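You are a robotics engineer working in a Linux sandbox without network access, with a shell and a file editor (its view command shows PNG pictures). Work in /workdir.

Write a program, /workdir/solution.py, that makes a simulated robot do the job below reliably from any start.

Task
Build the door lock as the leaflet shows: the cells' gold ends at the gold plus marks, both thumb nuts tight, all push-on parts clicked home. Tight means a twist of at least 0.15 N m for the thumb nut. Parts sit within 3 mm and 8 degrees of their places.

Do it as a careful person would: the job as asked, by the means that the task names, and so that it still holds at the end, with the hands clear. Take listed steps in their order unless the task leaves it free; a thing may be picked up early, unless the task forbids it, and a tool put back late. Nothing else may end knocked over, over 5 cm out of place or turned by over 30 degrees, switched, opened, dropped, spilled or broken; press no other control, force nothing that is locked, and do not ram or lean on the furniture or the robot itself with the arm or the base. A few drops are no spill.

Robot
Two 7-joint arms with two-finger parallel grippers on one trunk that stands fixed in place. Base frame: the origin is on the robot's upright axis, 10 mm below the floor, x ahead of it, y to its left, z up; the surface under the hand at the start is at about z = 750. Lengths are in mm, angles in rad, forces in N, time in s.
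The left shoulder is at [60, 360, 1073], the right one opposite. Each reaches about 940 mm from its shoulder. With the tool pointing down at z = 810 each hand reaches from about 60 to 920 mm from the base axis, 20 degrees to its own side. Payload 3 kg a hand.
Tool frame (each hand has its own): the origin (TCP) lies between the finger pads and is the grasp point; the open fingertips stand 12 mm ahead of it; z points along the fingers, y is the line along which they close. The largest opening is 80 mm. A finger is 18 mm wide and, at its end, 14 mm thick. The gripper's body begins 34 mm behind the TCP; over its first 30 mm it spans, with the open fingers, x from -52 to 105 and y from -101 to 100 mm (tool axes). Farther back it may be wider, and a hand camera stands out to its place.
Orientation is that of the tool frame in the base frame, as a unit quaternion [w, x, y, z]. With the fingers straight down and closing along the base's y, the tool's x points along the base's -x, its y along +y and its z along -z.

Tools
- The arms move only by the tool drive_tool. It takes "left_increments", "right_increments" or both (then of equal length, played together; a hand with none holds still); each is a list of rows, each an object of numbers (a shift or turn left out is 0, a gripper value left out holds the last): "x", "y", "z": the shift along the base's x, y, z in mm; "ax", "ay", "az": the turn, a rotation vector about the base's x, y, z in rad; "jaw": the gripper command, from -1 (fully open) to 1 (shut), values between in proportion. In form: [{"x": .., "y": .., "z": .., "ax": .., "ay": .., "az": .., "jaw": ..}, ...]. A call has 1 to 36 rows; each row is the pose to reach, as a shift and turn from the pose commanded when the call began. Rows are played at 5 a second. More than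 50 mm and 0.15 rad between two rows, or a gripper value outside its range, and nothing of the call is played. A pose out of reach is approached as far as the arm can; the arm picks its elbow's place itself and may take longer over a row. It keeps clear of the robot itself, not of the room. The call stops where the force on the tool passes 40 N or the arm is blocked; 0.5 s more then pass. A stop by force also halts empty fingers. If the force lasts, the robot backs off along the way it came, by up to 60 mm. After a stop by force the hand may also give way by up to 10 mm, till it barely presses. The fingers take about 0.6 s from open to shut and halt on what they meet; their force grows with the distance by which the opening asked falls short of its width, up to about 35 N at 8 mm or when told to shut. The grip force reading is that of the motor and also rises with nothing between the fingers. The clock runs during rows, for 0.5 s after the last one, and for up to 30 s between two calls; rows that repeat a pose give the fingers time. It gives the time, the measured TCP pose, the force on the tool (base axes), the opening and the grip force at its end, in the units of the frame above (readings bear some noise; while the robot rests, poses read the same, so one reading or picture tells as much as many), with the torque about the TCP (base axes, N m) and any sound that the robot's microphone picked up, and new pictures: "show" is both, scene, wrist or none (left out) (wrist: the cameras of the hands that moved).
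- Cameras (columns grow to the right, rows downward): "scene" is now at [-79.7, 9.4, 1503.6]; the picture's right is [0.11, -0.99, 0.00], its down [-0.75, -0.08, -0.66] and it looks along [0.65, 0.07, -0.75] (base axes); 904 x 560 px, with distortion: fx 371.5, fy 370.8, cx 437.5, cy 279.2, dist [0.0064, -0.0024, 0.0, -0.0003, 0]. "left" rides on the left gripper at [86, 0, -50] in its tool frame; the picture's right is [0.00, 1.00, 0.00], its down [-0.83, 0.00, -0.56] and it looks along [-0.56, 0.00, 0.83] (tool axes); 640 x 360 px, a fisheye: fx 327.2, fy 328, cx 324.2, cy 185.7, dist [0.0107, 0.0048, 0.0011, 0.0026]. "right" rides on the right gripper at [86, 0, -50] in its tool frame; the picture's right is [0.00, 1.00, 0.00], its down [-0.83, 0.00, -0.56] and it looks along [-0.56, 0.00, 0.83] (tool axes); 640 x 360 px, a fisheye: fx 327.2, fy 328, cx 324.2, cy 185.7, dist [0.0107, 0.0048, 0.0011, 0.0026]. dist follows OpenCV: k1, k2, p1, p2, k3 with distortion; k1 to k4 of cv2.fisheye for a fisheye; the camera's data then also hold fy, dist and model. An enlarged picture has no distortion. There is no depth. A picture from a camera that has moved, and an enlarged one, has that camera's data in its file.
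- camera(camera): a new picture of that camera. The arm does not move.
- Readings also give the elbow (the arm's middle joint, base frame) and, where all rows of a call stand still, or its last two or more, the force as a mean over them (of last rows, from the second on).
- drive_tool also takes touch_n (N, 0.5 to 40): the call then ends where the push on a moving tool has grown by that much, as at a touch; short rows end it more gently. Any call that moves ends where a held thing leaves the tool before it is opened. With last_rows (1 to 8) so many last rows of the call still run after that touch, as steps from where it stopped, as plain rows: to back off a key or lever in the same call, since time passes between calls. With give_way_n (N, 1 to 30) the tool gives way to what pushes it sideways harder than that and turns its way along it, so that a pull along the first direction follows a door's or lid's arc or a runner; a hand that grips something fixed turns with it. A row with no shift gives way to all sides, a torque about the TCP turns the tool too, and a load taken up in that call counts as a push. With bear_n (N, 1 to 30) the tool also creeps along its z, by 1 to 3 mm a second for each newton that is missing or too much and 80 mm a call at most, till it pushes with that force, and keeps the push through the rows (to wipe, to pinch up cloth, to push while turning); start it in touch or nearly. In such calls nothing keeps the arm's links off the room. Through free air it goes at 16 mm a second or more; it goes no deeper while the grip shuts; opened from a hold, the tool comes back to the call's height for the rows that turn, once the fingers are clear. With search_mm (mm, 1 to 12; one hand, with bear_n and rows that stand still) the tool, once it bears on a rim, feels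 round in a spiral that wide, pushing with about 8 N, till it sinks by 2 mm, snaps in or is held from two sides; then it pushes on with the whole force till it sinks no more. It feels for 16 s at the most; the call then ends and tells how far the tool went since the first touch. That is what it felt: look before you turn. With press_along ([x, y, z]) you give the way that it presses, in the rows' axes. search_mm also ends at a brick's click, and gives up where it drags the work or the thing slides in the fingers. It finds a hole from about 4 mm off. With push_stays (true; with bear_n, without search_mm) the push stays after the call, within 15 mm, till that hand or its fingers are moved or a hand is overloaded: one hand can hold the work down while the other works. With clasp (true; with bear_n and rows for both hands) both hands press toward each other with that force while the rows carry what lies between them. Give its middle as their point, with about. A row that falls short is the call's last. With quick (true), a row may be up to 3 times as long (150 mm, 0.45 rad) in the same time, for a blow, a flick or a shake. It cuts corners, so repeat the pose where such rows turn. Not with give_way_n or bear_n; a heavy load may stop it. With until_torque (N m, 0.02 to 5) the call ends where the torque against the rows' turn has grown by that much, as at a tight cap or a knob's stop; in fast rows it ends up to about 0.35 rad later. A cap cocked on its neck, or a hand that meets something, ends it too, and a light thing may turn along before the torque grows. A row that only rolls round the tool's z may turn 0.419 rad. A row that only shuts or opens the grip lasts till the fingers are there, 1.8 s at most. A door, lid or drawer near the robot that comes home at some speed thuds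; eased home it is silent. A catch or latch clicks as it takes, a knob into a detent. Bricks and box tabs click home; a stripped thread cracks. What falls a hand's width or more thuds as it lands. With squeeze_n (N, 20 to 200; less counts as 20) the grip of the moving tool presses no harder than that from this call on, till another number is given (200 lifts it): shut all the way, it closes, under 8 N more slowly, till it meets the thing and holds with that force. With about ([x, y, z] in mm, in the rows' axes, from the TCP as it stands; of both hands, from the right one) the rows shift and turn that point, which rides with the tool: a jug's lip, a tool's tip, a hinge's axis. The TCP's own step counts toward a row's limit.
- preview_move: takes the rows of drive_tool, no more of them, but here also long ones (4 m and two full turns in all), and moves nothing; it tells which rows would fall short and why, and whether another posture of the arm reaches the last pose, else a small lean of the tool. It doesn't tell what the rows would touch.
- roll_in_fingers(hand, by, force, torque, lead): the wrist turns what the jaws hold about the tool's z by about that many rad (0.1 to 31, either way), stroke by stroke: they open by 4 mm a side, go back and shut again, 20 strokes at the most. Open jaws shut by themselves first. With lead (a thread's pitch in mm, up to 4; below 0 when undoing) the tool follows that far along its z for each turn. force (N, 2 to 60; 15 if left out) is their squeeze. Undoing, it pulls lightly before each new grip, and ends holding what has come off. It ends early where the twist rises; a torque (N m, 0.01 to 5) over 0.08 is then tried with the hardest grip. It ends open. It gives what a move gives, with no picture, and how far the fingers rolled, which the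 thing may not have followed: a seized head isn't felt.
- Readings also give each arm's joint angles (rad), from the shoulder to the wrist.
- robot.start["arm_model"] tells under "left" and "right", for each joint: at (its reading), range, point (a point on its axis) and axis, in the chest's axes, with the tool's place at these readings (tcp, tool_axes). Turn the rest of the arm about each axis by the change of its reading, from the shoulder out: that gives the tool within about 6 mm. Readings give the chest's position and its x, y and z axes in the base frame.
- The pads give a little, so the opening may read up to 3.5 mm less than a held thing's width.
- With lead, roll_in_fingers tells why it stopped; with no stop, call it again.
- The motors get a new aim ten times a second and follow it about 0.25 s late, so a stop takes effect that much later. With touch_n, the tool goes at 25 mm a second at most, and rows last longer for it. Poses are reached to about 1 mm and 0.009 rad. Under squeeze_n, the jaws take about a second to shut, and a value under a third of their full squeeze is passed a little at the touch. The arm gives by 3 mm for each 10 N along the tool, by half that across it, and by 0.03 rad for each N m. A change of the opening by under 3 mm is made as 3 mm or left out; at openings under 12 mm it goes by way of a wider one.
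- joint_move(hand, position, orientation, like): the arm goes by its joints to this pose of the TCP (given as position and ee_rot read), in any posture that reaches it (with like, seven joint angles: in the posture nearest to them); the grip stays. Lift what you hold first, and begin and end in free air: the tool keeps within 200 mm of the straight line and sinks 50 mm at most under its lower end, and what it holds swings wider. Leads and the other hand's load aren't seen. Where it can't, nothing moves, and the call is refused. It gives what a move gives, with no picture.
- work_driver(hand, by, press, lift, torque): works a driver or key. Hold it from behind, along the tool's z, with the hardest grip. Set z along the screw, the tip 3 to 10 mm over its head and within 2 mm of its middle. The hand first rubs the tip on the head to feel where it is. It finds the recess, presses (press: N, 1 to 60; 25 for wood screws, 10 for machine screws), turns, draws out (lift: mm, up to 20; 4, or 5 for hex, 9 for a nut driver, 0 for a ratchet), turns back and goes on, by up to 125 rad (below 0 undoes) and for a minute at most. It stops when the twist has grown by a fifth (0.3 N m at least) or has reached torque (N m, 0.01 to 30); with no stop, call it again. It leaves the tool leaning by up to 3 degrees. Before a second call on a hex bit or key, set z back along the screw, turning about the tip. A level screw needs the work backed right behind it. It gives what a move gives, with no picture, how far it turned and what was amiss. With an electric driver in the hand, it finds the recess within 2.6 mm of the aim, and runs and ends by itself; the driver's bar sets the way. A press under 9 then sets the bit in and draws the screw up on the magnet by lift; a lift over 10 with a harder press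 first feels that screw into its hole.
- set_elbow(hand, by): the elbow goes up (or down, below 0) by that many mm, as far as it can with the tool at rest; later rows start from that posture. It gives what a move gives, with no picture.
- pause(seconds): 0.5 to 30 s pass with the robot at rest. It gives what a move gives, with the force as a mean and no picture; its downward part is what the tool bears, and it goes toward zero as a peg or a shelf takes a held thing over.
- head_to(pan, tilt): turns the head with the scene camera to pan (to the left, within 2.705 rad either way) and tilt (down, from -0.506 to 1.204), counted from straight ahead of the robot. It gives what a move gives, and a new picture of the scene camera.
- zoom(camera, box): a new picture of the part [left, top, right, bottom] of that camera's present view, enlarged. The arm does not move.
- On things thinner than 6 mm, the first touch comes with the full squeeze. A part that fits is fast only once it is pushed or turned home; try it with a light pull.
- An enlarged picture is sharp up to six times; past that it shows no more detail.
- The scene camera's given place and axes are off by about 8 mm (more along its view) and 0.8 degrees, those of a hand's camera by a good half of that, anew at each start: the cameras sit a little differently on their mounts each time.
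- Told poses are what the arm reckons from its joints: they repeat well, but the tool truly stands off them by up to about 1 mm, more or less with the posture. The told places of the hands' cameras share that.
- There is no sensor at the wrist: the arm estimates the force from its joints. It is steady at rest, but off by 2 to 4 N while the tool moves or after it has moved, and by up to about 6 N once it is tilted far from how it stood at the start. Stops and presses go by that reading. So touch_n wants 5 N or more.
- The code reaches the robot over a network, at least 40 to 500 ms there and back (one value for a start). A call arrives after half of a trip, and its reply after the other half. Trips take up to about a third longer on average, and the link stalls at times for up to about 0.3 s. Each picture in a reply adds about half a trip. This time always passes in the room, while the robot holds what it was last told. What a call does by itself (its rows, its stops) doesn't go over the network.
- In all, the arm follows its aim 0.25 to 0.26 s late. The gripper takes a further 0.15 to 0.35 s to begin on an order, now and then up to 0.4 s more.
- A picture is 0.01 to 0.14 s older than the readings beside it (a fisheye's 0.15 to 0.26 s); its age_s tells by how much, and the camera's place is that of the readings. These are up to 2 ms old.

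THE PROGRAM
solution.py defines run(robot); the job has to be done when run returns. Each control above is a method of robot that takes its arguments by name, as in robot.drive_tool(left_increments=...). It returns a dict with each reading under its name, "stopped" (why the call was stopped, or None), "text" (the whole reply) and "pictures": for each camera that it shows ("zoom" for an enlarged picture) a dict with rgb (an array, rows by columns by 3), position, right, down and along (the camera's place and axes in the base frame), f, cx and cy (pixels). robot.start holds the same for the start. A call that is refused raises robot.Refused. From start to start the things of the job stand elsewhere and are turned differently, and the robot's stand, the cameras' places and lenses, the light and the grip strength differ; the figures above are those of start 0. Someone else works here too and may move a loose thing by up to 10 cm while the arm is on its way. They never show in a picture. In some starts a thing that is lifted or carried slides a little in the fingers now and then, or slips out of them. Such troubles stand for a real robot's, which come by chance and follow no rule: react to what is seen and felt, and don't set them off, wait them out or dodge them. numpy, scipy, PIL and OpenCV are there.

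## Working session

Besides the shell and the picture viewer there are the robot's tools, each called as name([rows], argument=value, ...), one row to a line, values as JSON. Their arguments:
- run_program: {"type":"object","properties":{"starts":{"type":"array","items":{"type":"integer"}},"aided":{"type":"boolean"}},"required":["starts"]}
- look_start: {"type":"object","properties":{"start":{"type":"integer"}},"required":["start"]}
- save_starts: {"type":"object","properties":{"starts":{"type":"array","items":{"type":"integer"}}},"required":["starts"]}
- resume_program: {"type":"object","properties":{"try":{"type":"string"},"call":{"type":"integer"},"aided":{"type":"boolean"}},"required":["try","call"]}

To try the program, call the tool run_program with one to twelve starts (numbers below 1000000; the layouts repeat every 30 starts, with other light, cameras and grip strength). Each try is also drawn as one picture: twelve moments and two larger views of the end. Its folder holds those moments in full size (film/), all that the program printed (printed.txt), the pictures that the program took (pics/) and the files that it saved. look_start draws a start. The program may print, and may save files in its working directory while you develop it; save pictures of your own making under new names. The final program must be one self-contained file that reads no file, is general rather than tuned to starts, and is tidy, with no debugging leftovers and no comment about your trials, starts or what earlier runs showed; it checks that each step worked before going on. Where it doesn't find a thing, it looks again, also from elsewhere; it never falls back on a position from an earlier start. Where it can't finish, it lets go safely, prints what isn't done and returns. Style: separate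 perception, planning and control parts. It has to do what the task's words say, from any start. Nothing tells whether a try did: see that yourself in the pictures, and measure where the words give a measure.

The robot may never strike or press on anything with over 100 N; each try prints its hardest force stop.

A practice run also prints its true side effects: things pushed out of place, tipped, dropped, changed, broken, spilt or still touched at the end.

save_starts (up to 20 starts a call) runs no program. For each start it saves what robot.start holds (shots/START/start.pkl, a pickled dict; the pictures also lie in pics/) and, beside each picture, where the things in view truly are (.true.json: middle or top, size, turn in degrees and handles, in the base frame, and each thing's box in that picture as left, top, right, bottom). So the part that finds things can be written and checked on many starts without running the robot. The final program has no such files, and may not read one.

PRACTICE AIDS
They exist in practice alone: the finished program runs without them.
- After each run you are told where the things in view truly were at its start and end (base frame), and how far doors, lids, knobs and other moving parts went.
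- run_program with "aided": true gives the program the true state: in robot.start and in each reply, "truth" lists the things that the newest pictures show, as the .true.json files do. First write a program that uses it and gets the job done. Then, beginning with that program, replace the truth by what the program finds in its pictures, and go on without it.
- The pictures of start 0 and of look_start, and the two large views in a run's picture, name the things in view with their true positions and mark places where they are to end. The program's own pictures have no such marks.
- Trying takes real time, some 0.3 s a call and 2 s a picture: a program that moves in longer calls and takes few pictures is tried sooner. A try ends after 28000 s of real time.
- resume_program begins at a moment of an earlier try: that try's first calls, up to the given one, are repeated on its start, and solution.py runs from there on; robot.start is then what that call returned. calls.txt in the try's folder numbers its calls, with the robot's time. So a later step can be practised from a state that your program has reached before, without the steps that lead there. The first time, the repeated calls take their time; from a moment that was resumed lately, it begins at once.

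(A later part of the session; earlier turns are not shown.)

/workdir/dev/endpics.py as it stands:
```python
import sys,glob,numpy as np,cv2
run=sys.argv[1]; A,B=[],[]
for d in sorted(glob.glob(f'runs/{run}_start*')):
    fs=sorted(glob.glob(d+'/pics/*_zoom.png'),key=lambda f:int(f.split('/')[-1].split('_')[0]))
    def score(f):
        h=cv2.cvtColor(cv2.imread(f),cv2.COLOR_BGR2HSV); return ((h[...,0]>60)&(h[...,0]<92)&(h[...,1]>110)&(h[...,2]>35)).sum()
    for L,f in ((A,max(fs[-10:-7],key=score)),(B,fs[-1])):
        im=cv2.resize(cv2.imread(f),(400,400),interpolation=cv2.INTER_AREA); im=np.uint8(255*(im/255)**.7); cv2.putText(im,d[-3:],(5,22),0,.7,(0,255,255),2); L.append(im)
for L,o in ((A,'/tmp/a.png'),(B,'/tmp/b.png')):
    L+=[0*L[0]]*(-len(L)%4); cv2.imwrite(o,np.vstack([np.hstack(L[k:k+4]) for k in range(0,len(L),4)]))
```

run_program(starts=[216,217,218,219,220,221,222,223,224,225,226,227])

```text
start 216: the program ran to its end; ended at 1330 s after 727 calls; force stops 0; side effects: none; picture: runs/049_start216/film.png
truly, at the start (base frame, mm): door lock case middle [781.0, 172.0, 756.0], turned 163.0 degrees; steel deadbolt middle [800.0, 519.0, 746.0], turned 40.0 degrees; black spindle gear middle [590.0, -46.0, 755.0], turned -96.0 degrees; white drive gear middle [506.0, 133.0, 745.0], turned -170.0 degrees; yellow worm gear middle [608.0, 432.0, 745.0], turned 147.0 degrees; green circuit board middle [664.0, 617.0, 742.0], turned -116.0 degrees; gear cover middle [792.0, 379.0, 749.0], turned -58.0 degrees; penlight cell middle [753.0, -54.0, 746.0], turned -81.0 degrees; penlight cell middle [758.0, -86.0, 746.0], turned -81.0 degrees; penlight cell middle [763.0, -119.0, 746.0], turned -81.0 degrees; penlight cell middle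 [768.0, -152.0, 746.0], turned -81.0 degrees; small motor middle [629.0, 363.0, 743.0], turned 1.0 degrees; red heat sensor middle [500.0, 242.0, 742.0], turned -97.0 degrees; thumb nut middle [799.0, 13.0, 742.0], turned 120.0 degrees; thumb nut middle [685.0, -53.0, 742.0], turned 158.0 degrees; bronze knob middle [568.0, 122.0, 744.0], turned -112.0 degrees
truly, at the end (base frame, mm): door lock case middle [460.0, -56.0, 756.0], turned 104.0 degrees; steel deadbolt middle [443.0, -148.0, 751.0], turned 104.0 degrees; black spindle gear middle [477.0, -115.0, 760.0], turned -115.0 degrees; white drive gear middle [467.0, -78.0, 751.0], turned -140.0 degrees; yellow worm gear middle [481.0, -54.0, 751.0], turned 115.0 degrees; green circuit board middle [426.0, -77.0, 751.0], turned 104.0 degrees; gear cover middle [470.0, -99.0, 764.0], turned 104.0 degrees; penlight cell middle [469.0, 5.0, 748.0], turned -76.0 degrees; penlight cell middle [460.0, 42.0, 748.0], turned -76.0 degrees; penlight cell middle [474.0, -13.0, 748.0], turned 104.0 degrees; penlight cell middle [464.0, 24.0, 748.0], turned 104.0 degrees; small motor middle [506.0, -66.0, 749.0], turned 104.0 degrees; red heat sensor middle [519.0, -111.0, 750.0], turned -65.0 degrees; thumb nut middle [450.0, -52.0, 773.0], turned -68.0 degrees; thumb nut middle [527.0, -137.0, 773.0], turned -16.0 degrees; bronze knob middle [477.0, -115.0, 777.0], turned -143.0 degrees
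The door lock is built.

start 217: the program ran to its end; ended at 2223 s after 1124 calls; force stops 0; side effects: none; picture: runs/049_start217/film.png
truly, at the start (base frame, mm): door lock case middle [735.0, 182.0, 756.0], turned 6.0 degrees; steel deadbolt middle [511.0, 246.0, 745.0], turned -22.0 degrees; black spindle gear middle [828.0, 455.0, 755.0], turned 138.0 degrees; white drive gear middle [790.0, 293.0, 745.0], turned -119.0 degrees; yellow worm gear middle [569.0, 133.0, 745.0], turned -54.0 degrees; green circuit board middle [629.0, 559.0, 742.0], turned -98.0 degrees; gear cover middle [684.0, 422.0, 748.0], turned 70.0 degrees; penlight cell middle [750.0, 23.0, 747.0], turned -104.0 degrees; penlight cell middle [743.0, -7.0, 747.0], turned -104.0 degrees; penlight cell middle [735.0, -37.0, 747.0], turned -104.0 degrees; penlight cell middle [727.0, -67.0, 747.0], turned -104.0 degrees; small motor middle [467.0, 582.0, 743.0], turned 155.0 degrees; red heat sensor middle [415.0, 260.0, 742.0], turned 55.0 degrees; thumb nut middle [465.0, 25.0, 742.0], turned 102.0 degrees; thumb nut middle [463.0, -71.0, 742.0], turned -25.0 degrees; bronze knob middle [519.0, 46.0, 744.0], turned 177.0 degrees
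truly, at the end (base frame, mm): door lock case middle [479.0, -202.0, 756.0], turned 36.0 degrees; steel deadbolt middle [389.0, -221.0, 751.0], turned 36.0 degrees; black spindle gear middle [431.0, -239.0, 760.0], turned 76.0 degrees; white drive gear middle [462.0, -217.0, 750.0], turned 102.0 degrees; yellow worm gear middle [489.0, -222.0, 750.0], turned -64.0 degrees; green circuit board middle [447.0, -179.0, 751.0], turned 36.0 degrees; gear cover middle [443.0, -228.0, 764.0], turned 36.0 degrees; penlight cell middle [539.0, -187.0, 748.0], turned -144.0 degrees; penlight cell middle [570.0, -165.0, 748.0], turned -144.0 degrees; penlight cell middle [523.0, -198.0, 748.0], turned -144.0 degrees; penlight cell middle [554.0, -175.0, 748.0], turned 36.0 degrees; small motor middle [487.0, -249.0, 749.0], turned 36.0 degrees; red heat sensor middle [450.0, -277.0, 750.0], turned 39.0 degrees; thumb nut middle [429.0, -294.0, 773.0], turned -173.0 degrees; thumb nut middle [479.0, -191.0, 773.0], turned -69.0 degrees; bronze knob middle [431.0, -239.0, 777.0], turned 144.0 degrees
Setback in fitting the sensor: the fingers did not close on the sensor as they should
Setback in fitting the motor: the motor did not go home
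Setback in fitting the motor: the motor did not go home
Setback in fitting the motor: the right arm was stopped: stopped in row 8 (right hand): the force on the tool changed by as much as was asked; the commanded pose now lies on the row's line, as far along as the tool got
Setback in fitting the motor: the motor did not go home
Setback in fitting the motor: the motor did not go home
Setback in fitting the thumb nut: the right arm was stopped: stopped in row 5 (right hand): the held thing left the tool; the commanded pose is now the measured one
Setback in fitting the cell: the right arm was stopped: stopped in row 20 (right hand): the held thing left the tool; the commanded pose is now the measured one
The door lock is built.

start 218: the program ran to its end; ended at 1572 s after 893 calls; force stops 0; side effects: none; picture: runs/049_start218/film.png
truly, at the start (base frame, mm): door lock case middle [688.0, 147.0, 754.0], turned -4.0 degrees; steel deadbolt middle [527.0, 243.0, 743.0], turned 101.0 degrees; black spindle gear middle [688.0, 453.0, 753.0], turned -63.0 degrees; white drive gear middle [851.0, 192.0, 743.0], turned 93.0 degrees; yellow worm gear middle [905.0, 361.0, 743.0], turned -97.0 degrees; green circuit board middle [589.0, 484.0, 740.0], turned 97.0 degrees; gear cover middle [717.0, 318.0, 746.0], turned -96.0 degrees; penlight cell middle [606.0, -98.0, 744.0], turned -82.0 degrees; penlight cell middle [610.0, -129.0, 744.0], turned -82.0 degrees; penlight cell middle [614.0, -160.0, 744.0], turned -82.0 degrees; penlight cell middle [619.0, -190.0, 744.0], turned -82.0 degrees; small motor middle [525.0, 141.0, 741.0], turned -2.0 degrees; red heat sensor middle [864.0, 339.0, 739.0], turned -80.0 degrees; thumb nut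 middle [497.0, 22.0, 739.0], turned 152.0 degrees; thumb nut middle [495.0, -158.0, 739.0], turned 22.0 degrees; bronze knob middle [720.0, -8.0, 742.0], turned 35.0 degrees
truly, at the end (base frame, mm): door lock case middle [402.0, 80.0, 754.0], turned 84.0 degrees; steel deadbolt middle [353.0, -2.0, 749.0], turned 83.0 degrees; black spindle gear middle [397.0, 17.0, 758.0], turned -124.0 degrees; white drive gear middle [401.0, 57.0, 748.0], turned 2.0 degrees; yellow worm gear middle [423.0, 74.0, 748.0], turned -130.0 degrees; green circuit board middle [362.0, 71.0, 749.0], turned 83.0 degrees; gear cover middle [397.0, 34.0, 762.0], turned 84.0 degrees; penlight cell middle [430.0, 116.0, 746.0], turned 84.0 degrees; penlight cell middle [434.0, 155.0, 746.0], turned 84.0 degrees; penlight cell middle [432.0, 136.0, 746.0], turned -96.0 degrees; penlight cell middle [437.0, 174.0, 746.0], turned 84.0 degrees; small motor middle [443.0, 54.0, 747.0], turned 84.0 degrees; red heat sensor middle [439.0, 7.0, 748.0], turned -69.0 degrees; thumb nut middle [437.0, -21.0, 772.0], turned 177.0 degrees; thumb nut middle [394.0, 87.0, 772.0], turned 61.0 degrees; bronze knob middle [397.0, 17.0, 775.0], turned 59.0 degrees
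Setback in fitting the yellow gear: the left arm was stopped: stopped in row 21 (left hand): the held thing left the tool; the commanded pose is now the measured one
Setback in fitting the yellow gear: the fingers did not close on the yellow gear as they should
Setback in fitting the cell: the right arm was stopped: stopped in row 4 (right hand): the held thing left the tool; the commanded pose is now the measured one
The door lock is built.

start 219: the program ran to its end; ended at 2046 s after 1026 calls; force stops 2, the hardest at 48 N; side effects: none; picture: runs/049_start219/film.png
truly, at the start (base frame, mm): door lock case middle [443.0, -40.0, 764.0], turned -141.0 degrees; steel deadbolt middle [899.0, 309.0, 754.0], turned 136.0 degrees; black spindle gear middle [602.0, 135.0, 762.0], turned 2.0 degrees; white drive gear middle [793.0, 47.0, 753.0], turned 118.0 degrees; yellow worm gear middle [780.0, -43.0, 753.0], turned -3.0 degrees; green circuit board middle [595.0, 411.0, 750.0], turned 62.0 degrees; gear cover middle [711.0, 289.0, 756.0], turned 174.0 degrees; penlight cell middle [713.0, -164.0, 755.0], turned -101.0 degrees; penlight cell middle [707.0, -197.0, 755.0], turned -101.0 degrees; penlight cell middle [700.0, -230.0, 755.0], turned -101.0 degrees; penlight cell middle [694.0, -263.0, 755.0], turned -101.0 degrees; small motor middle [511.0, 120.0, 752.0], turned -105.0 degrees; red heat sensor middle [528.0, 223.0, 750.0], turned -37.0 degrees; thumb nut middle [560.0, -171.0, 750.0], turned 174.0 degrees; thumb nut middle [592.0, -268.0, 750.0], turned -48.0 degrees; bronze knob middle [823.0, -170.0, 752.0], turned 145.0 degrees
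truly, at the end (base frame, mm): door lock case middle [444.0, -41.0, 764.0], turned -142.0 degrees; steel deadbolt middle [530.0, -20.0, 759.0], turned -142.0 degrees; black spindle gear middle [489.0, -4.0, 767.0], turned -24.0 degrees; white drive gear middle [460.0, -27.0, 758.0], turned 54.0 degrees; yellow worm gear middle [435.0, -23.0, 758.0], turned 4.0 degrees; green circuit board middle [476.0, -62.0, 759.0], turned -142.0 degrees; gear cover middle [478.0, -15.0, 771.0], turned -142.0 degrees; penlight cell middle [403.0, -45.0, 756.0], turned -142.0 degrees; penlight cell middle [375.0, -68.0, 756.0], turned -142.0 degrees; penlight cell middle [388.0, -57.0, 756.0], turned 38.0 degrees; penlight cell middle [360.0, -79.0, 756.0], turned 38.0 degrees; small motor middle [435.0, 3.0, 757.0], turned -142.0 degrees; red heat sensor middle [469.0, 32.0, 758.0], turned -37.0 degrees; thumb nut middle [444.0, -51.0, 780.0], turned -53.0 degrees; thumb nut middle [489.0, 48.0, 780.0], turned 104.0 degrees; bronze knob middle [489.0, -4.0, 783.0], turned 168.0 degrees
Setback in fitting the motor: the motor did not go home
Setback in fitting the motor: the motor did not go home
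Setback in fitting the motor: the motor did not go home
Setback in fitting the motor: the motor did not go home
Setback in fitting the button: the right arm was stopped: stopped in row 10 (right hand): the held thing left the tool; the commanded pose is now the measured one
Setback in fitting the battery cover: the left arm was stopped: stopped in row 7 (left hand): the held thing left the tool; the commanded pose is now the measured one
The door lock is built.

start 220: the program ran to its end; ended at 1320 s after 802 calls; force stops 1, the hardest at 40 N; side effects: none; picture: runs/049_start220/film.png
truly, at the start (base frame, mm): door lock case middle [845.0, 68.0, 768.0], turned 117.0 degrees; steel deadbolt middle [536.0, 325.0, 757.0], turned 121.0 degrees; black spindle gear middle [686.0, 205.0, 766.0], turned -66.0 degrees; white drive gear middle [538.0, 150.0, 757.0], turned -168.0 degrees; yellow worm gear middle [734.0, 560.0, 757.0], turned 159.0 degrees; green circuit board middle [662.0, 342.0, 754.0], turned -129.0 degrees; gear cover middle [932.0, 422.0, 760.0], turned 140.0 degrees; penlight cell middle [758.0, -104.0, 759.0], turned -96.0 degrees; penlight cell middle [755.0, -135.0, 759.0], turned -96.0 degrees; penlight cell middle [752.0, -166.0, 759.0], turned -96.0 degrees; penlight cell middle [748.0, -197.0, 759.0], turned -96.0 degrees; small motor middle [783.0, 242.0, 756.0], turned 134.0 degrees; red heat sensor middle [626.0, 186.0, 754.0], turned -85.0 degrees; thumb nut middle [566.0, -20.0, 754.0], turned 71.0 degrees; thumb nut middle [584.0, -261.0, 754.0], turned -15.0 degrees; bronze knob middle [686.0, 26.0, 756.0], turned 136.0 degrees
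truly, at the end (base frame, mm): door lock case middle [440.0, 3.0, 768.0], turned 88.0 degrees; steel deadbolt middle [401.0, -75.0, 762.0], turned 88.0 degrees; black spindle gear middle [439.0, -54.0, 771.0], turned -86.0 degrees; white drive gear middle [441.0, -18.0, 762.0], turned -157.0 degrees; yellow worm gear middle [459.0, -1.0, 762.0], turned 122.0 degrees; green circuit board middle [404.0, -8.0, 763.0], turned 87.0 degrees; gear cover middle [438.0, -39.0, 775.0], turned 88.0 degrees; penlight cell middle [465.0, 73.0, 760.0], turned 87.0 degrees; penlight cell middle [465.0, 91.0, 760.0], turned -92.0 degrees; penlight cell middle [463.0, 37.0, 760.0], turned 88.0 degrees; penlight cell middle [464.0, 55.0, 760.0], turned -92.0 degrees; small motor middle [479.0, -18.0, 761.0], turned 88.0 degrees; red heat sensor middle [479.0, -62.0, 762.0], turned -17.0 degrees; thumb nut middle [432.0, 9.0, 783.0], turned 81.0 degrees; thumb nut middle [479.0, -87.0, 783.0], turned 9.0 degrees; bronze knob middle [439.0, -54.0, 787.0], turned 88.0 degrees
The door lock is built.

start 221: the program ran to its end; ended at 1183 s after 703 calls; force stops 0; side effects: none; picture: runs/049_start221/film.png
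truly, at the start (base frame, mm): door lock case middle [510.0, 67.0, 758.0], turned 26.0 degrees; steel deadbolt middle [524.0, 521.0, 747.0], turned 129.0 degrees; black spindle gear middle [413.0, 244.0, 756.0], turned 112.0 degrees; white drive gear middle [536.0, 380.0, 746.0], turned 116.0 degrees; yellow worm gear middle [718.0, 232.0, 746.0], turned -86.0 degrees; green circuit board middle [725.0, 109.0, 743.0], turned 119.0 degrees; gear cover middle [781.0, 409.0, 750.0], turned -29.0 degrees; penlight cell middle [591.0, -88.0, 748.0], turned -75.0 degrees; penlight cell middle [600.0, -121.0, 748.0], turned -75.0 degrees; penlight cell middle [609.0, -153.0, 748.0], turned -75.0 degrees; penlight cell middle [617.0, -185.0, 748.0], turned -75.0 degrees; small motor middle [534.0, 199.0, 744.0], turned 177.0 degrees; red heat sensor middle [629.0, 319.0, 743.0], turned -64.0 degrees; thumb nut middle [482.0, -68.0, 743.0], turned 8.0 degrees; thumb nut middle [398.0, -114.0, 743.0], turned -29.0 degrees; bronze knob middle [729.0, -142.0, 745.0], turned -164.0 degrees
truly, at the end (base frame, mm): door lock case middle [510.0, 66.0, 758.0], turned 27.0 degrees; steel deadbolt middle [415.0, 62.0, 752.0], turned 27.0 degrees; black spindle gear middle [455.0, 37.0, 761.0], turned 89.0 degrees; white drive gear middle [490.0, 54.0, 752.0], turned -39.0 degrees; yellow worm gear middle [516.0, 45.0, 752.0], turned -142.0 degrees; green circuit board middle [481.0, 95.0, 753.0], turned 26.0 degrees; gear cover middle [469.0, 46.0, 766.0], turned 27.0 degrees; penlight cell middle [555.0, 62.0, 749.0], turned 27.0 degrees; penlight cell middle [590.0, 80.0, 749.0], turned 27.0 degrees; penlight cell middle [606.0, 89.0, 749.0], turned -153.0 degrees; penlight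 cell middle [572.0, 72.0, 749.0], turned -153.0 degrees; small motor middle [510.0, 18.0, 750.0], turned 27.0 degrees; red heat sensor middle [469.0, -5.0, 751.0], turned -59.0 degrees; thumb nut middle [444.0, -18.0, 775.0], turned 54.0 degrees; thumb nut middle [511.0, 77.0, 775.0], turned 31.0 degrees; bronze knob middle [455.0, 37.0, 778.0], turned -137.0 degrees
The door lock is built.

start 222: the program ran to its end; ended at 1465 s after 797 calls; force stops 0; side effects: none; picture: runs/049_start222/film.png
truly, at the start (base frame, mm): door lock case middle [660.0, -58.0, 762.0], turned -88.0 degrees; steel deadbolt middle [530.0, -129.0, 752.0], turned 117.0 degrees; black spindle gear middle [812.0, -64.0, 761.0], turned -166.0 degrees; white drive gear middle [828.0, 8.0, 752.0], turned 65.0 degrees; yellow worm gear middle [626.0, 185.0, 752.0], turned 163.0 degrees; green circuit board middle [652.0, 416.0, 749.0], turned -80.0 degrees; gear cover middle [459.0, 57.0, 755.0], turned -14.0 degrees; penlight cell middle [642.0, -237.0, 753.0], turned -92.0 degrees; penlight cell middle [641.0, -272.0, 753.0], turned -92.0 degrees; penlight cell middle [640.0, -306.0, 753.0], turned -92.0 degrees; penlight cell middle [639.0, -341.0, 753.0], turned -92.0 degrees; small motor middle [741.0, 82.0, 750.0], turned 41.0 degrees; red heat sensor middle [477.0, 241.0, 748.0], turned 6.0 degrees; thumb nut middle [568.0, -67.0, 748.0], turned 88.0 degrees; thumb nut middle [444.0, -173.0, 748.0], turned -96.0 degrees; bronze knob middle [649.0, -486.0, 751.0], turned 2.0 degrees
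truly, at the end (base frame, mm): door lock case middle [648.0, 55.0, 762.0], turned -65.0 degrees; steel deadbolt middle [647.0, 140.0, 757.0], turned -65.0 degrees; black spindle gear middle [622.0, 105.0, 765.0], turned -161.0 degrees; white drive gear middle [637.0, 73.0, 757.0], turned 99.0 degrees; yellow worm gear middle [628.0, 49.0, 757.0], turned 149.0 degrees; green circuit board middle [675.0, 80.0, 757.0], turned -65.0 degrees; gear cover middle [630.0, 91.0, 769.0], turned -65.0 degrees; penlight cell middle [659.0, -18.0, 754.0], turned -65.0 degrees; penlight cell middle [644.0, 14.0, 754.0], turned -65.0 degrees; penlight cell middle [666.0, -33.0, 754.0], turned 115.0 degrees; penlight cell middle [651.0, -2.0, 754.0], turned 115.0 degrees; small motor middle [604.0, 55.0, 755.0], turned -65.0 degrees; red heat sensor middle [584.0, 94.0, 756.0], turned 95.0 degrees; thumb nut middle [572.0, 116.0, 778.0], turned 42.0 degrees; thumb nut middle [658.0, 53.0, 778.0], turned -121.0 degrees; bronze knob middle [622.0, 105.0, 781.0], turned 58.0 degrees
Setback in fitting the black gear: the black gear is not where it was
The door lock is built.

start 223: the program ran to its end; ended at 1440 s after 838 calls; force stops 0; side effects: none; picture: runs/049_start223/film.png
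truly, at the start (base frame, mm): door lock case middle [466.0, 85.0, 755.0], turned 60.0 degrees; steel deadbolt middle [416.0, 266.0, 745.0], turned -19.0 degrees; black spindle gear middle [808.0, 29.0, 753.0], turned -114.0 degrees; white drive gear middle [678.0, 138.0, 745.0], turned -60.0 degrees; yellow worm gear middle [781.0, 96.0, 745.0], turned -73.0 degrees; green circuit board middle [681.0, 537.0, 742.0], turned 29.0 degrees; gear cover middle [718.0, 250.0, 748.0], turned -167.0 degrees; penlight cell middle [683.0, -151.0, 747.0], turned -76.0 degrees; penlight cell middle [691.0, -183.0, 747.0], turned -76.0 degrees; penlight cell middle [699.0, -216.0, 747.0], turned -76.0 degrees; penlight cell middle [707.0, -248.0, 747.0], turned -76.0 degrees; small motor middle [667.0, -9.0, 743.0], turned 141.0 degrees; red heat sensor middle [603.0, 181.0, 741.0], turned 0.0 degrees; thumb nut middle [586.0, -114.0, 741.0], turned 130.0 degrees; thumb nut middle [634.0, -79.0, 741.0], turned -96.0 degrees; bronze knob middle [617.0, -340.0, 744.0], turned 66.0 degrees
truly, at the end (base frame, mm): door lock case middle [467.0, 85.0, 755.0], turned 59.0 degrees; steel deadbolt middle [399.0, 38.0, 750.0], turned 60.0 degrees; black spindle gear middle [440.0, 38.0, 758.0], turned -136.0 degrees; white drive gear middle [458.0, 67.0, 749.0], turned -72.0 degrees; yellow worm gear middle [481.0, 73.0, 749.0], turned -87.0 degrees; green circuit board middle [432.0, 94.0, 750.0], turned 59.0 degrees; gear cover middle [446.0, 52.0, 762.0], turned 59.0 degrees; penlight cell middle [519.0, 134.0, 747.0], turned 59.0 degrees; penlight cell middle [529.0, 147.0, 747.0], turned -120.0 degrees; penlight cell middle [511.0, 119.0, 747.0], turned -121.0 degrees;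 penlight cell middle [503.0, 104.0, 747.0], turned 58.0 degrees; small motor middle [490.0, 50.0, 748.0], turned 59.0 degrees; red heat sensor middle [470.0, 13.0, 749.0], turned 138.0 degrees; thumb nut middle [458.0, -8.0, 770.0], turned -164.0 degrees; thumb nut middle [463.0, 94.0, 770.0], turned -30.0 degrees; bronze knob middle [440.0, 38.0, 773.0], turned 139.0 degrees
Setback in fitting the sensor: the left arm was stopped: stopped in row 7 (left hand): the held thing left the tool; the commanded pose is now the measured one
Setback in fitting the relay: the left arm was stopped: stopped in row 5 (left hand): the held thing left the tool; the commanded pose is now the measured one
The door lock is built.

start 224: the program ran to its end; ended at 1310 s after 806 calls; force stops 0; side effects: none; picture: runs/049_start224/film.png
truly, at the start (base frame, mm): door lock case middle [716.0, -4.0, 762.0], turned -80.0 degrees; steel deadbolt middle [537.0, 143.0, 752.0], turned 176.0 degrees; black spindle gear middle [688.0, 281.0, 761.0], turned 113.0 degrees; white drive gear middle [871.0, 54.0, 752.0], turned 121.0 degrees; yellow worm gear middle [683.0, 177.0, 752.0], turned 72.0 degrees; green circuit board middle [894.0, 170.0, 749.0], turned -101.0 degrees; gear cover middle [940.0, 346.0, 755.0], turned 161.0 degrees; penlight cell middle [596.0, -164.0, 753.0], turned -94.0 degrees; penlight cell middle [594.0, -195.0, 753.0], turned -94.0 degrees; penlight cell middle [592.0, -227.0, 753.0], turned -94.0 degrees; penlight cell middle [590.0, -258.0, 753.0], turned -94.0 degrees; small motor middle [824.0, 435.0, 750.0], turned -101.0 degrees; red heat sensor middle [721.0, 174.0, 749.0], turned 163.0 degrees; thumb nut middle [541.0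, -99.0, 749.0], turned 148.0 degrees; thumb nut middle [506.0, -260.0, 749.0], turned -14.0 degrees; bronze knob middle [771.0, -232.0, 751.0], turned 54.0 degrees
truly, at the end (base frame, mm): door lock case middle [639.0, -2.0, 762.0], turned -81.0 degrees; steel deadbolt middle [663.0, 80.0, 757.0], turned -82.0 degrees; black spindle gear middle [629.0, 54.0, 766.0], turned 104.0 degrees; yellow worm gear middle [619.0, -2.0, 757.0], turned 42.0 degrees; green circuit board middle [672.0, 15.0, 758.0], turned -82.0 degrees; gear cover middle [633.0, 39.0, 770.0], turned -81.0 degrees; penlight cell middle [626.0, -57.0, 754.0], turned 97.0 degrees; penlight cell middle [629.0, -75.0, 754.0], turned -82.0 degrees; penlight cell middle [632.0, -92.0, 754.0], turned 99.0 degrees; penlight cell middle [624.0, -40.0, 754.0], turned -82.0 degrees; small motor middle [597.0, 11.0, 755.0], turned -82.0 degrees; red heat sensor middle [590.0, 53.0, 756.0], turned -50.0 degrees; thumb nut middle [648.0, -7.0, 778.0], turned 171.0 degrees; thumb nut middle [585.0, 78.0, 778.0], turned 26.0 degrees; bronze knob middle [629.0, 54.0, 781.0], turned 77.0 degrees; green push button middle [672.0, 15.0, 775.0], turned 159.0 degrees
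Setback in fitting the deadbolt: the fingers did not close on the deadbolt as they should
Setback in fitting the gear cover: the left arm was stopped: stopped in row 10 (left hand): the held thing left the tool; the commanded pose is now the measured one
The door lock is built.

start 225: the program ran to its end; ended at 1303 s after 794 calls; force stops 0; side effects: none; picture: runs/049_start225/film.png
truly, at the start (base frame, mm): door lock case middle [671.0, 114.0, 756.0], turned -71.0 degrees; steel deadbolt middle [840.0, 138.0, 745.0], turned 66.0 degrees; black spindle gear middle [451.0, 178.0, 754.0], turned 41.0 degrees; white drive gear middle [653.0, 345.0, 745.0], turned 68.0 degrees; yellow worm gear middle [709.0, 490.0, 745.0], turned 21.0 degrees; green circuit board middle [613.0, 485.0, 742.0], turned 50.0 degrees; gear cover middle [782.0, 370.0, 748.0], turned 7.0 degrees; penlight cell middle [718.0, -45.0, 747.0], turned -95.0 degrees; penlight cell middle [715.0, -77.0, 747.0], turned -95.0 degrees; penlight cell middle [712.0, -108.0, 747.0], turned -95.0 degrees; penlight cell middle [709.0, -140.0, 747.0], turned -95.0 degrees; small motor middle [551.0, 376.0, 743.0], turned 119.0 degrees; red heat sensor middle [673.0, 541.0, 742.0], turned -47.0 degrees; thumb nut middle [618.0, -33.0, 742.0], turned 10.0 degrees; thumb nut middle [559.0, -42.0, 742.0], turned 46.0 degrees; bronze knob middle [528.0, -113.0, 744.0], turned 29.0 degrees
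truly, at the end (base frame, mm): door lock case middle [559.0, 81.0, 756.0], turned 18.0 degrees; steel deadbolt middle [472.0, 90.0, 750.0], turned 19.0 degrees; black spindle gear middle [505.0, 61.0, 759.0], turned 46.0 degrees; white drive gear middle [539.0, 73.0, 750.0], turned 51.0 degrees; yellow worm gear middle [562.0, 61.0, 750.0], turned -38.0 degrees; green circuit board middle [536.0, 112.0, 751.0], turned 18.0 degrees; gear cover middle [518.0, 68.0, 763.0], turned 18.0 degrees; penlight cell middle [600.0, 71.0, 748.0], turned 18.0 degrees; penlight cell middle [634.0, 84.0, 748.0], turned 18.0 degrees; penlight cell middle [617.0, 78.0, 748.0], turned -162.0 degrees; penlight cell middle [651.0, 90.0, 748.0], turned -162.0 degrees; small motor middle [553.0, 37.0, 749.0], turned 18.0 degrees; red heat sensor middle [512.0, 22.0, 750.0], turned -56.0 degrees; thumb nut middle [488.0, 13.0, 772.0], turned 71.0 degrees; thumb nut middle [562.0, 91.0, 772.0], turned 108.0 degrees; bronze knob middle [505.0, 61.0, 775.0], turned 47.0 degrees
The door lock is built.

start 226: the program ran to its end; ended at 1429 s after 755 calls; force stops 0; side effects: none; picture: runs/049_start226/film.png
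truly, at the start (base frame, mm): door lock case middle [672.0, 28.0, 756.0], turned -92.0 degrees; steel deadbolt middle [551.0, 29.0, 745.0], turned 39.0 degrees; black spindle gear middle [812.0, 144.0, 754.0], turned 153.0 degrees; white drive gear middle [844.0, 312.0, 745.0], turned 9.0 degrees; yellow worm gear middle [512.0, 247.0, 745.0], turned -40.0 degrees; green circuit board middle [803.0, 243.0, 742.0], turned -9.0 degrees; gear cover middle [623.0, 278.0, 748.0], turned -84.0 degrees; penlight cell middle [666.0, -150.0, 747.0], turned -95.0 degrees; penlight cell middle [663.0, -183.0, 747.0], turned -95.0 degrees; penlight cell middle [660.0, -216.0, 747.0], turned -95.0 degrees; penlight cell middle [657.0, -249.0, 747.0], turned -95.0 degrees; small motor middle [732.0, 442.0, 743.0], turned -131.0 degrees; red heat sensor middle [613.0, 185.0, 742.0], turned -29.0 degrees; thumb nut middle [567.0, -250.0, 742.0], turned -47.0 degrees; thumb nut middle [474.0, -203.0, 742.0], turned -41.0 degrees; bronze knob middle [555.0, -458.0, 744.0], turned -19.0 degrees
truly, at the end (base frame, mm): door lock case middle [403.0, 19.0, 756.0], turned -93.0 degrees; steel deadbolt middle [444.0, 97.0, 750.0], turned -93.0 degrees; black spindle gear middle [404.0, 77.0, 759.0], turned 138.0 degrees; white drive gear middle [403.0, 40.0, 750.0], turned -61.0 degrees; yellow worm gear middle [383.0, 23.0, 750.0], turned -82.0 degrees; green circuit board middle [439.0, 28.0, 751.0], turned -93.0 degrees; gear cover middle [405.0, 61.0, 763.0], turned -93.0 degrees; penlight cell middle [380.0, -15.0, 748.0], turned -93.0 degrees; penlight cell middle [379.0, -34.0, 748.0], turned 87.0 degrees; penlight cell middle [378.0, -51.0, 748.0], turned -93.0 degrees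; penlight cell middle [377.0, -70.0, 748.0], turned 87.0 degrees; small motor middle [364.0, 41.0, 749.0], turned -93.0 degrees; red heat sensor middle [365.0, 85.0, 749.0], turned -80.0 degrees; thumb nut middle [365.0, 111.0, 772.0], turned 165.0 degrees; thumb nut middle [411.0, 12.0, 772.0], turned -93.0 degrees; bronze knob middle [404.0, 77.0, 775.0], turned 69.0 degrees
Setback in fitting the thumb nut: the right arm was stopped: stopped in row 9 (right hand): the held thing left the tool; the commanded pose is now the measured one
The door lock is built.

start 227: the program ran to its end; ended at 1502 s after 884 calls; force stops 0; side effects: none; picture: runs/049_start227/film.png
truly, at the start (base frame, mm): door lock case middle [594.0, -42.0, 757.0], turned -173.0 degrees; steel deadbolt middle [808.0, -12.0, 747.0], turned 129.0 degrees; black spindle gear middle [837.0, 102.0, 756.0], turned -165.0 degrees; white drive gear middle [635.0, 65.0, 747.0], turned 41.0 degrees; yellow worm gear middle [807.0, 347.0, 747.0], turned 2.0 degrees; green circuit board middle [659.0, 274.0, 744.0], turned -38.0 degrees; gear cover middle [841.0, 240.0, 750.0], turned -65.0 degrees; penlight cell middle [765.0, -206.0, 749.0], turned -80.0 degrees; penlight cell middle [771.0, -238.0, 749.0], turned -80.0 degrees; penlight cell middle [776.0, -270.0, 749.0], turned -80.0 degrees; penlight cell middle [782.0, -302.0, 749.0], turned -80.0 degrees; small motor middle [455.0, 205.0, 746.0], turned 169.0 degrees; red heat sensor middle [729.0, 190.0, 744.0], turned -47.0 degrees; thumb nut middle [696.0, -290.0, 744.0], turned 155.0 degrees; thumb nut middle [626.0, -313.0, 744.0], turned 81.0 degrees; bronze knob middle [666.0, -199.0, 746.0], turned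 -55.0 degrees
truly, at the end (base frame, mm): door lock case middle [597.0, -45.0, 757.0], turned -175.0 degrees; steel deadbolt middle [678.0, -73.0, 752.0], turned -175.0 degrees; black spindle gear middle [652.0, -38.0, 761.0], turned -136.0 degrees; white drive gear middle [618.0, -42.0, 752.0], turned -27.0 degrees; yellow worm gear middle [599.0, -26.0, 752.0], turned -74.0 degrees; green circuit board middle [613.0, -78.0, 753.0], turned -175.0 degrees; gear cover middle [638.0, -41.0, 765.0], turned -174.0 degrees; penlight cell middle [561.0, -27.0, 750.0], turned -173.0 degrees; penlight cell middle [527.0, -30.0, 750.0], turned 5.0 degrees; penlight cell middle [544.0, -29.0, 750.0], turned 6.0 degrees; penlight cell middle [509.0, -32.0, 750.0], turned 5.0 degrees; small motor middle [613.0, -5.0, 751.0], turned -175.0 degrees; red heat sensor middle [655.0, 1.0, 752.0], turned -25.0 degrees; thumb nut middle [680.0, 4.0, 773.0], turned -172.0 degrees; thumb nut middle [592.0, -54.0, 773.0], turned 100.0 degrees; bronze knob middle [652.0, -38.0, 776.0], turned -35.0 degrees
Setback in fitting the black gear: the left arm was stopped: stopped in row 15 (left hand): the held thing left the tool; the commanded pose is now the measured one
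Setback in fitting the cell: the right arm was stopped: stopped in row 21 (right hand): the held thing left the tool; the commanded pose is now the measured one
The door lock is built.
```

```bash
cd /workdir && cmp solution.py dev/solution_049.py && echo same && python dev/endpics.py 049 && ls runs | tail -15
```

```text
same
047_start215
048_start207
048_start212
049_start216
049_start217
049_start218
049_start219
049_start220
049_start221
049_start222
049_start223
049_start224
049_start225
049_start226
049_start227
```

View /tmp/a.png

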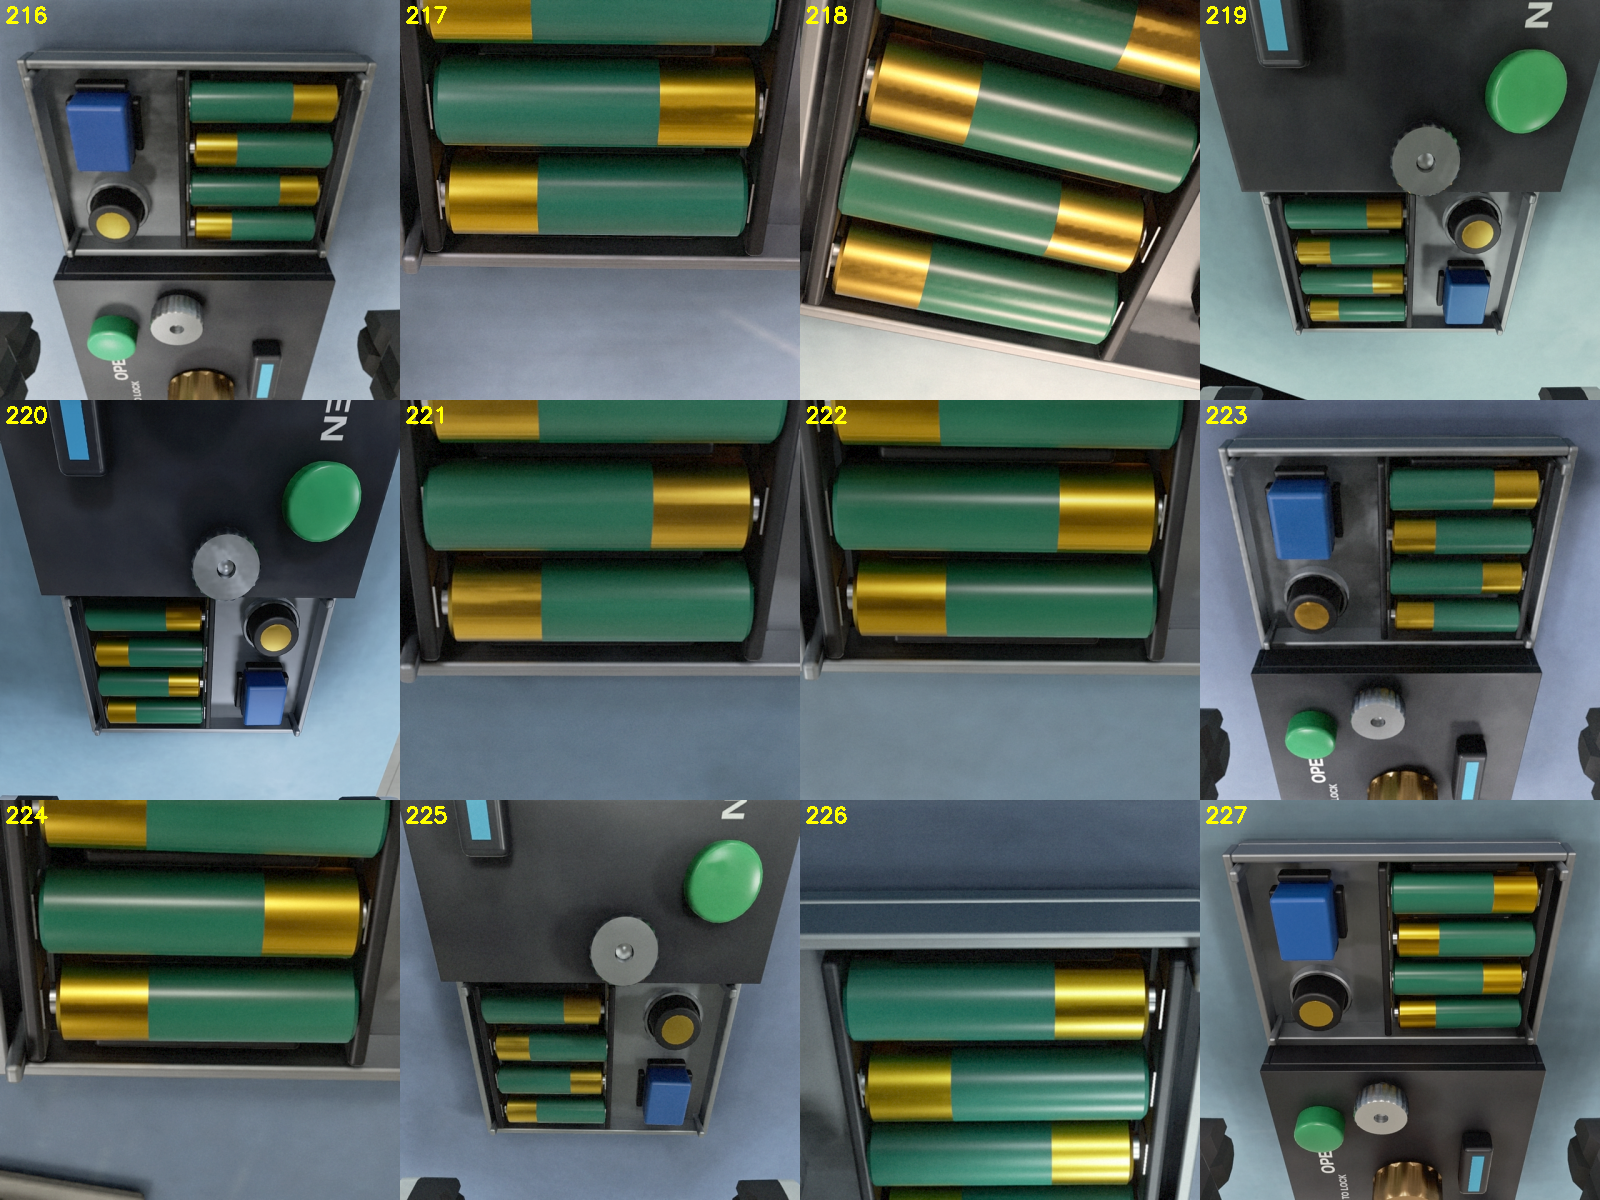

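View /tmp/b.png

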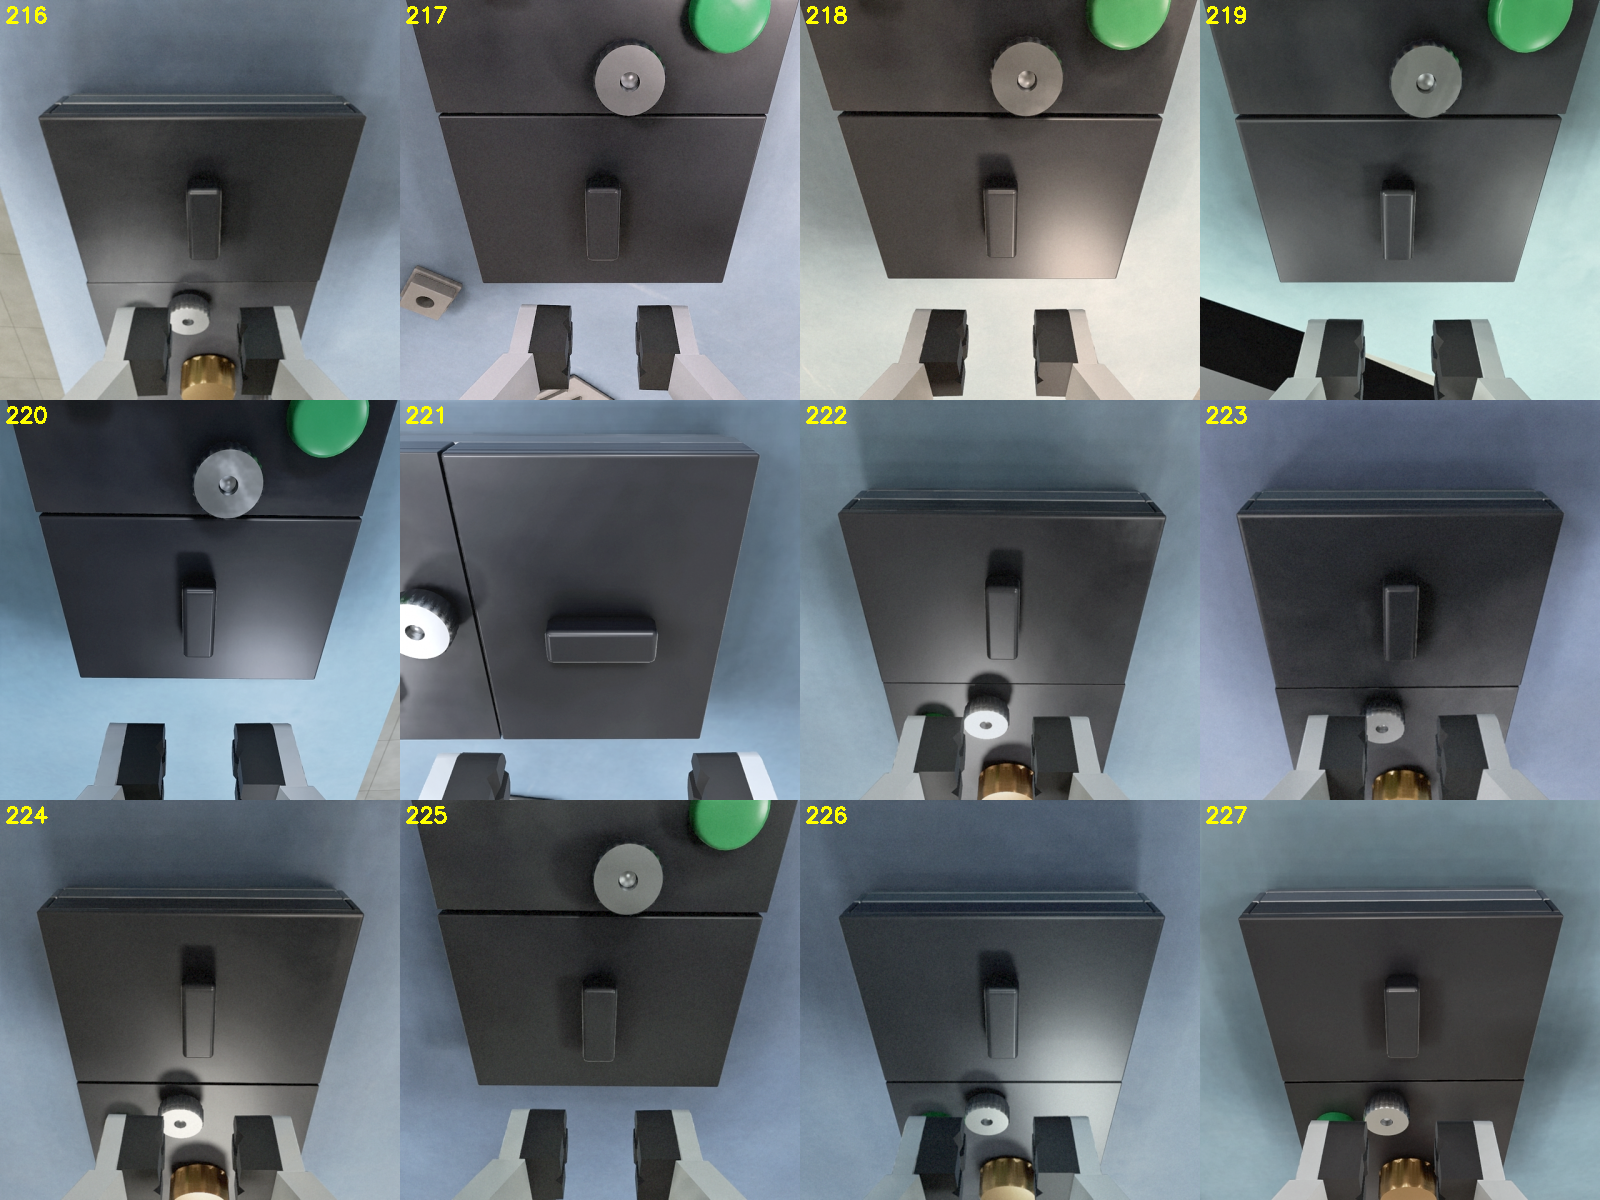

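```bash
cd /workdir && cat dev/endpics.py; for s in 217 219; do echo == $s; cat runs/049_start$s/printed.txt; ls runs/049_start$s; ls runs/049_start$s/pics | wc -l; done
```

```text
import sys,glob,numpy as np,cv2
run=sys.argv[1]; A,B=[],[]
for d in sorted(glob.glob(f'runs/{run}_start*')):
    fs=sorted(glob.glob(d+'/pics/*_zoom.png'),key=lambda f:int(f.split('/')[-1].split('_')[0]))
    def score(f):
        h=cv2.cvtColor(cv2.imread(f),cv2.COLOR_BGR2HSV); return ((h[...,0]>60)&(h[...,0]<92)&(h[...,1]>110)&(h[...,2]>35)).sum()
    for L,f in ((A,max(fs[-10:-7],key=score)),(B,fs[-1])):
        im=cv2.resize(cv2.imread(f),(400,400),interpolation=cv2.INTER_AREA); im=np.uint8(255*(im/255)**.7); cv2.putText(im,d[-3:],(5,22),0,.7,(0,255,255),2); L.append(im)
for L,o in ((A,'/tmp/a.png'),(B,'/tmp/b.png')):
    L+=[0*L[0]]*(-len(L)%4); cv2.imwrite(o,np.vstack([np.hstack(L[k:k+4]) for k in range(0,len(L),4)]))
== 217
Setback in fitting the sensor: the fingers did not close on the sensor as they should
Setback in fitting the motor: the motor did not go home
Setback in fitting the motor: the motor did not go home
Setback in fitting the motor: the right arm was stopped: stopped in row 8 (right hand): the force on the tool changed by as much as was asked; the commanded pose now lies on the row's line, as far along as the tool got
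Setback in fitting the motor: the motor did not go home
Setback in fitting the motor: the motor did not go home
Setback in fitting the thumb nut: the right arm was stopped: stopped in row 5 (right hand): the held thing left the tool; the commanded pose is now the measured one
Setback in fitting the cell: the right arm was stopped: stopped in row 20 (right hand): the held thing left the tool; the commanded pose is now the measured one
The door lock is built.
calls.txt
film
film.png
pics
printed.txt
solution.py
800
== 219
Setback in fitting the motor: the motor did not go home
Setback in fitting the motor: the motor did not go home
Setback in fitting the motor: the motor did not go home
Setback in fitting the motor: the motor did not go home
Setback in fitting the button: the right arm was stopped: stopped in row 10 (right hand): the held thing left the tool; the commanded pose is now the measured one
Setback in fitting the battery cover: the left arm was stopped: stopped in row 7 (left hand): the held thing left the tool; the commanded pose is now the measured one
The door lock is built.
calls.txt
film
film.png
pics
printed.txt
solution.py
706
```

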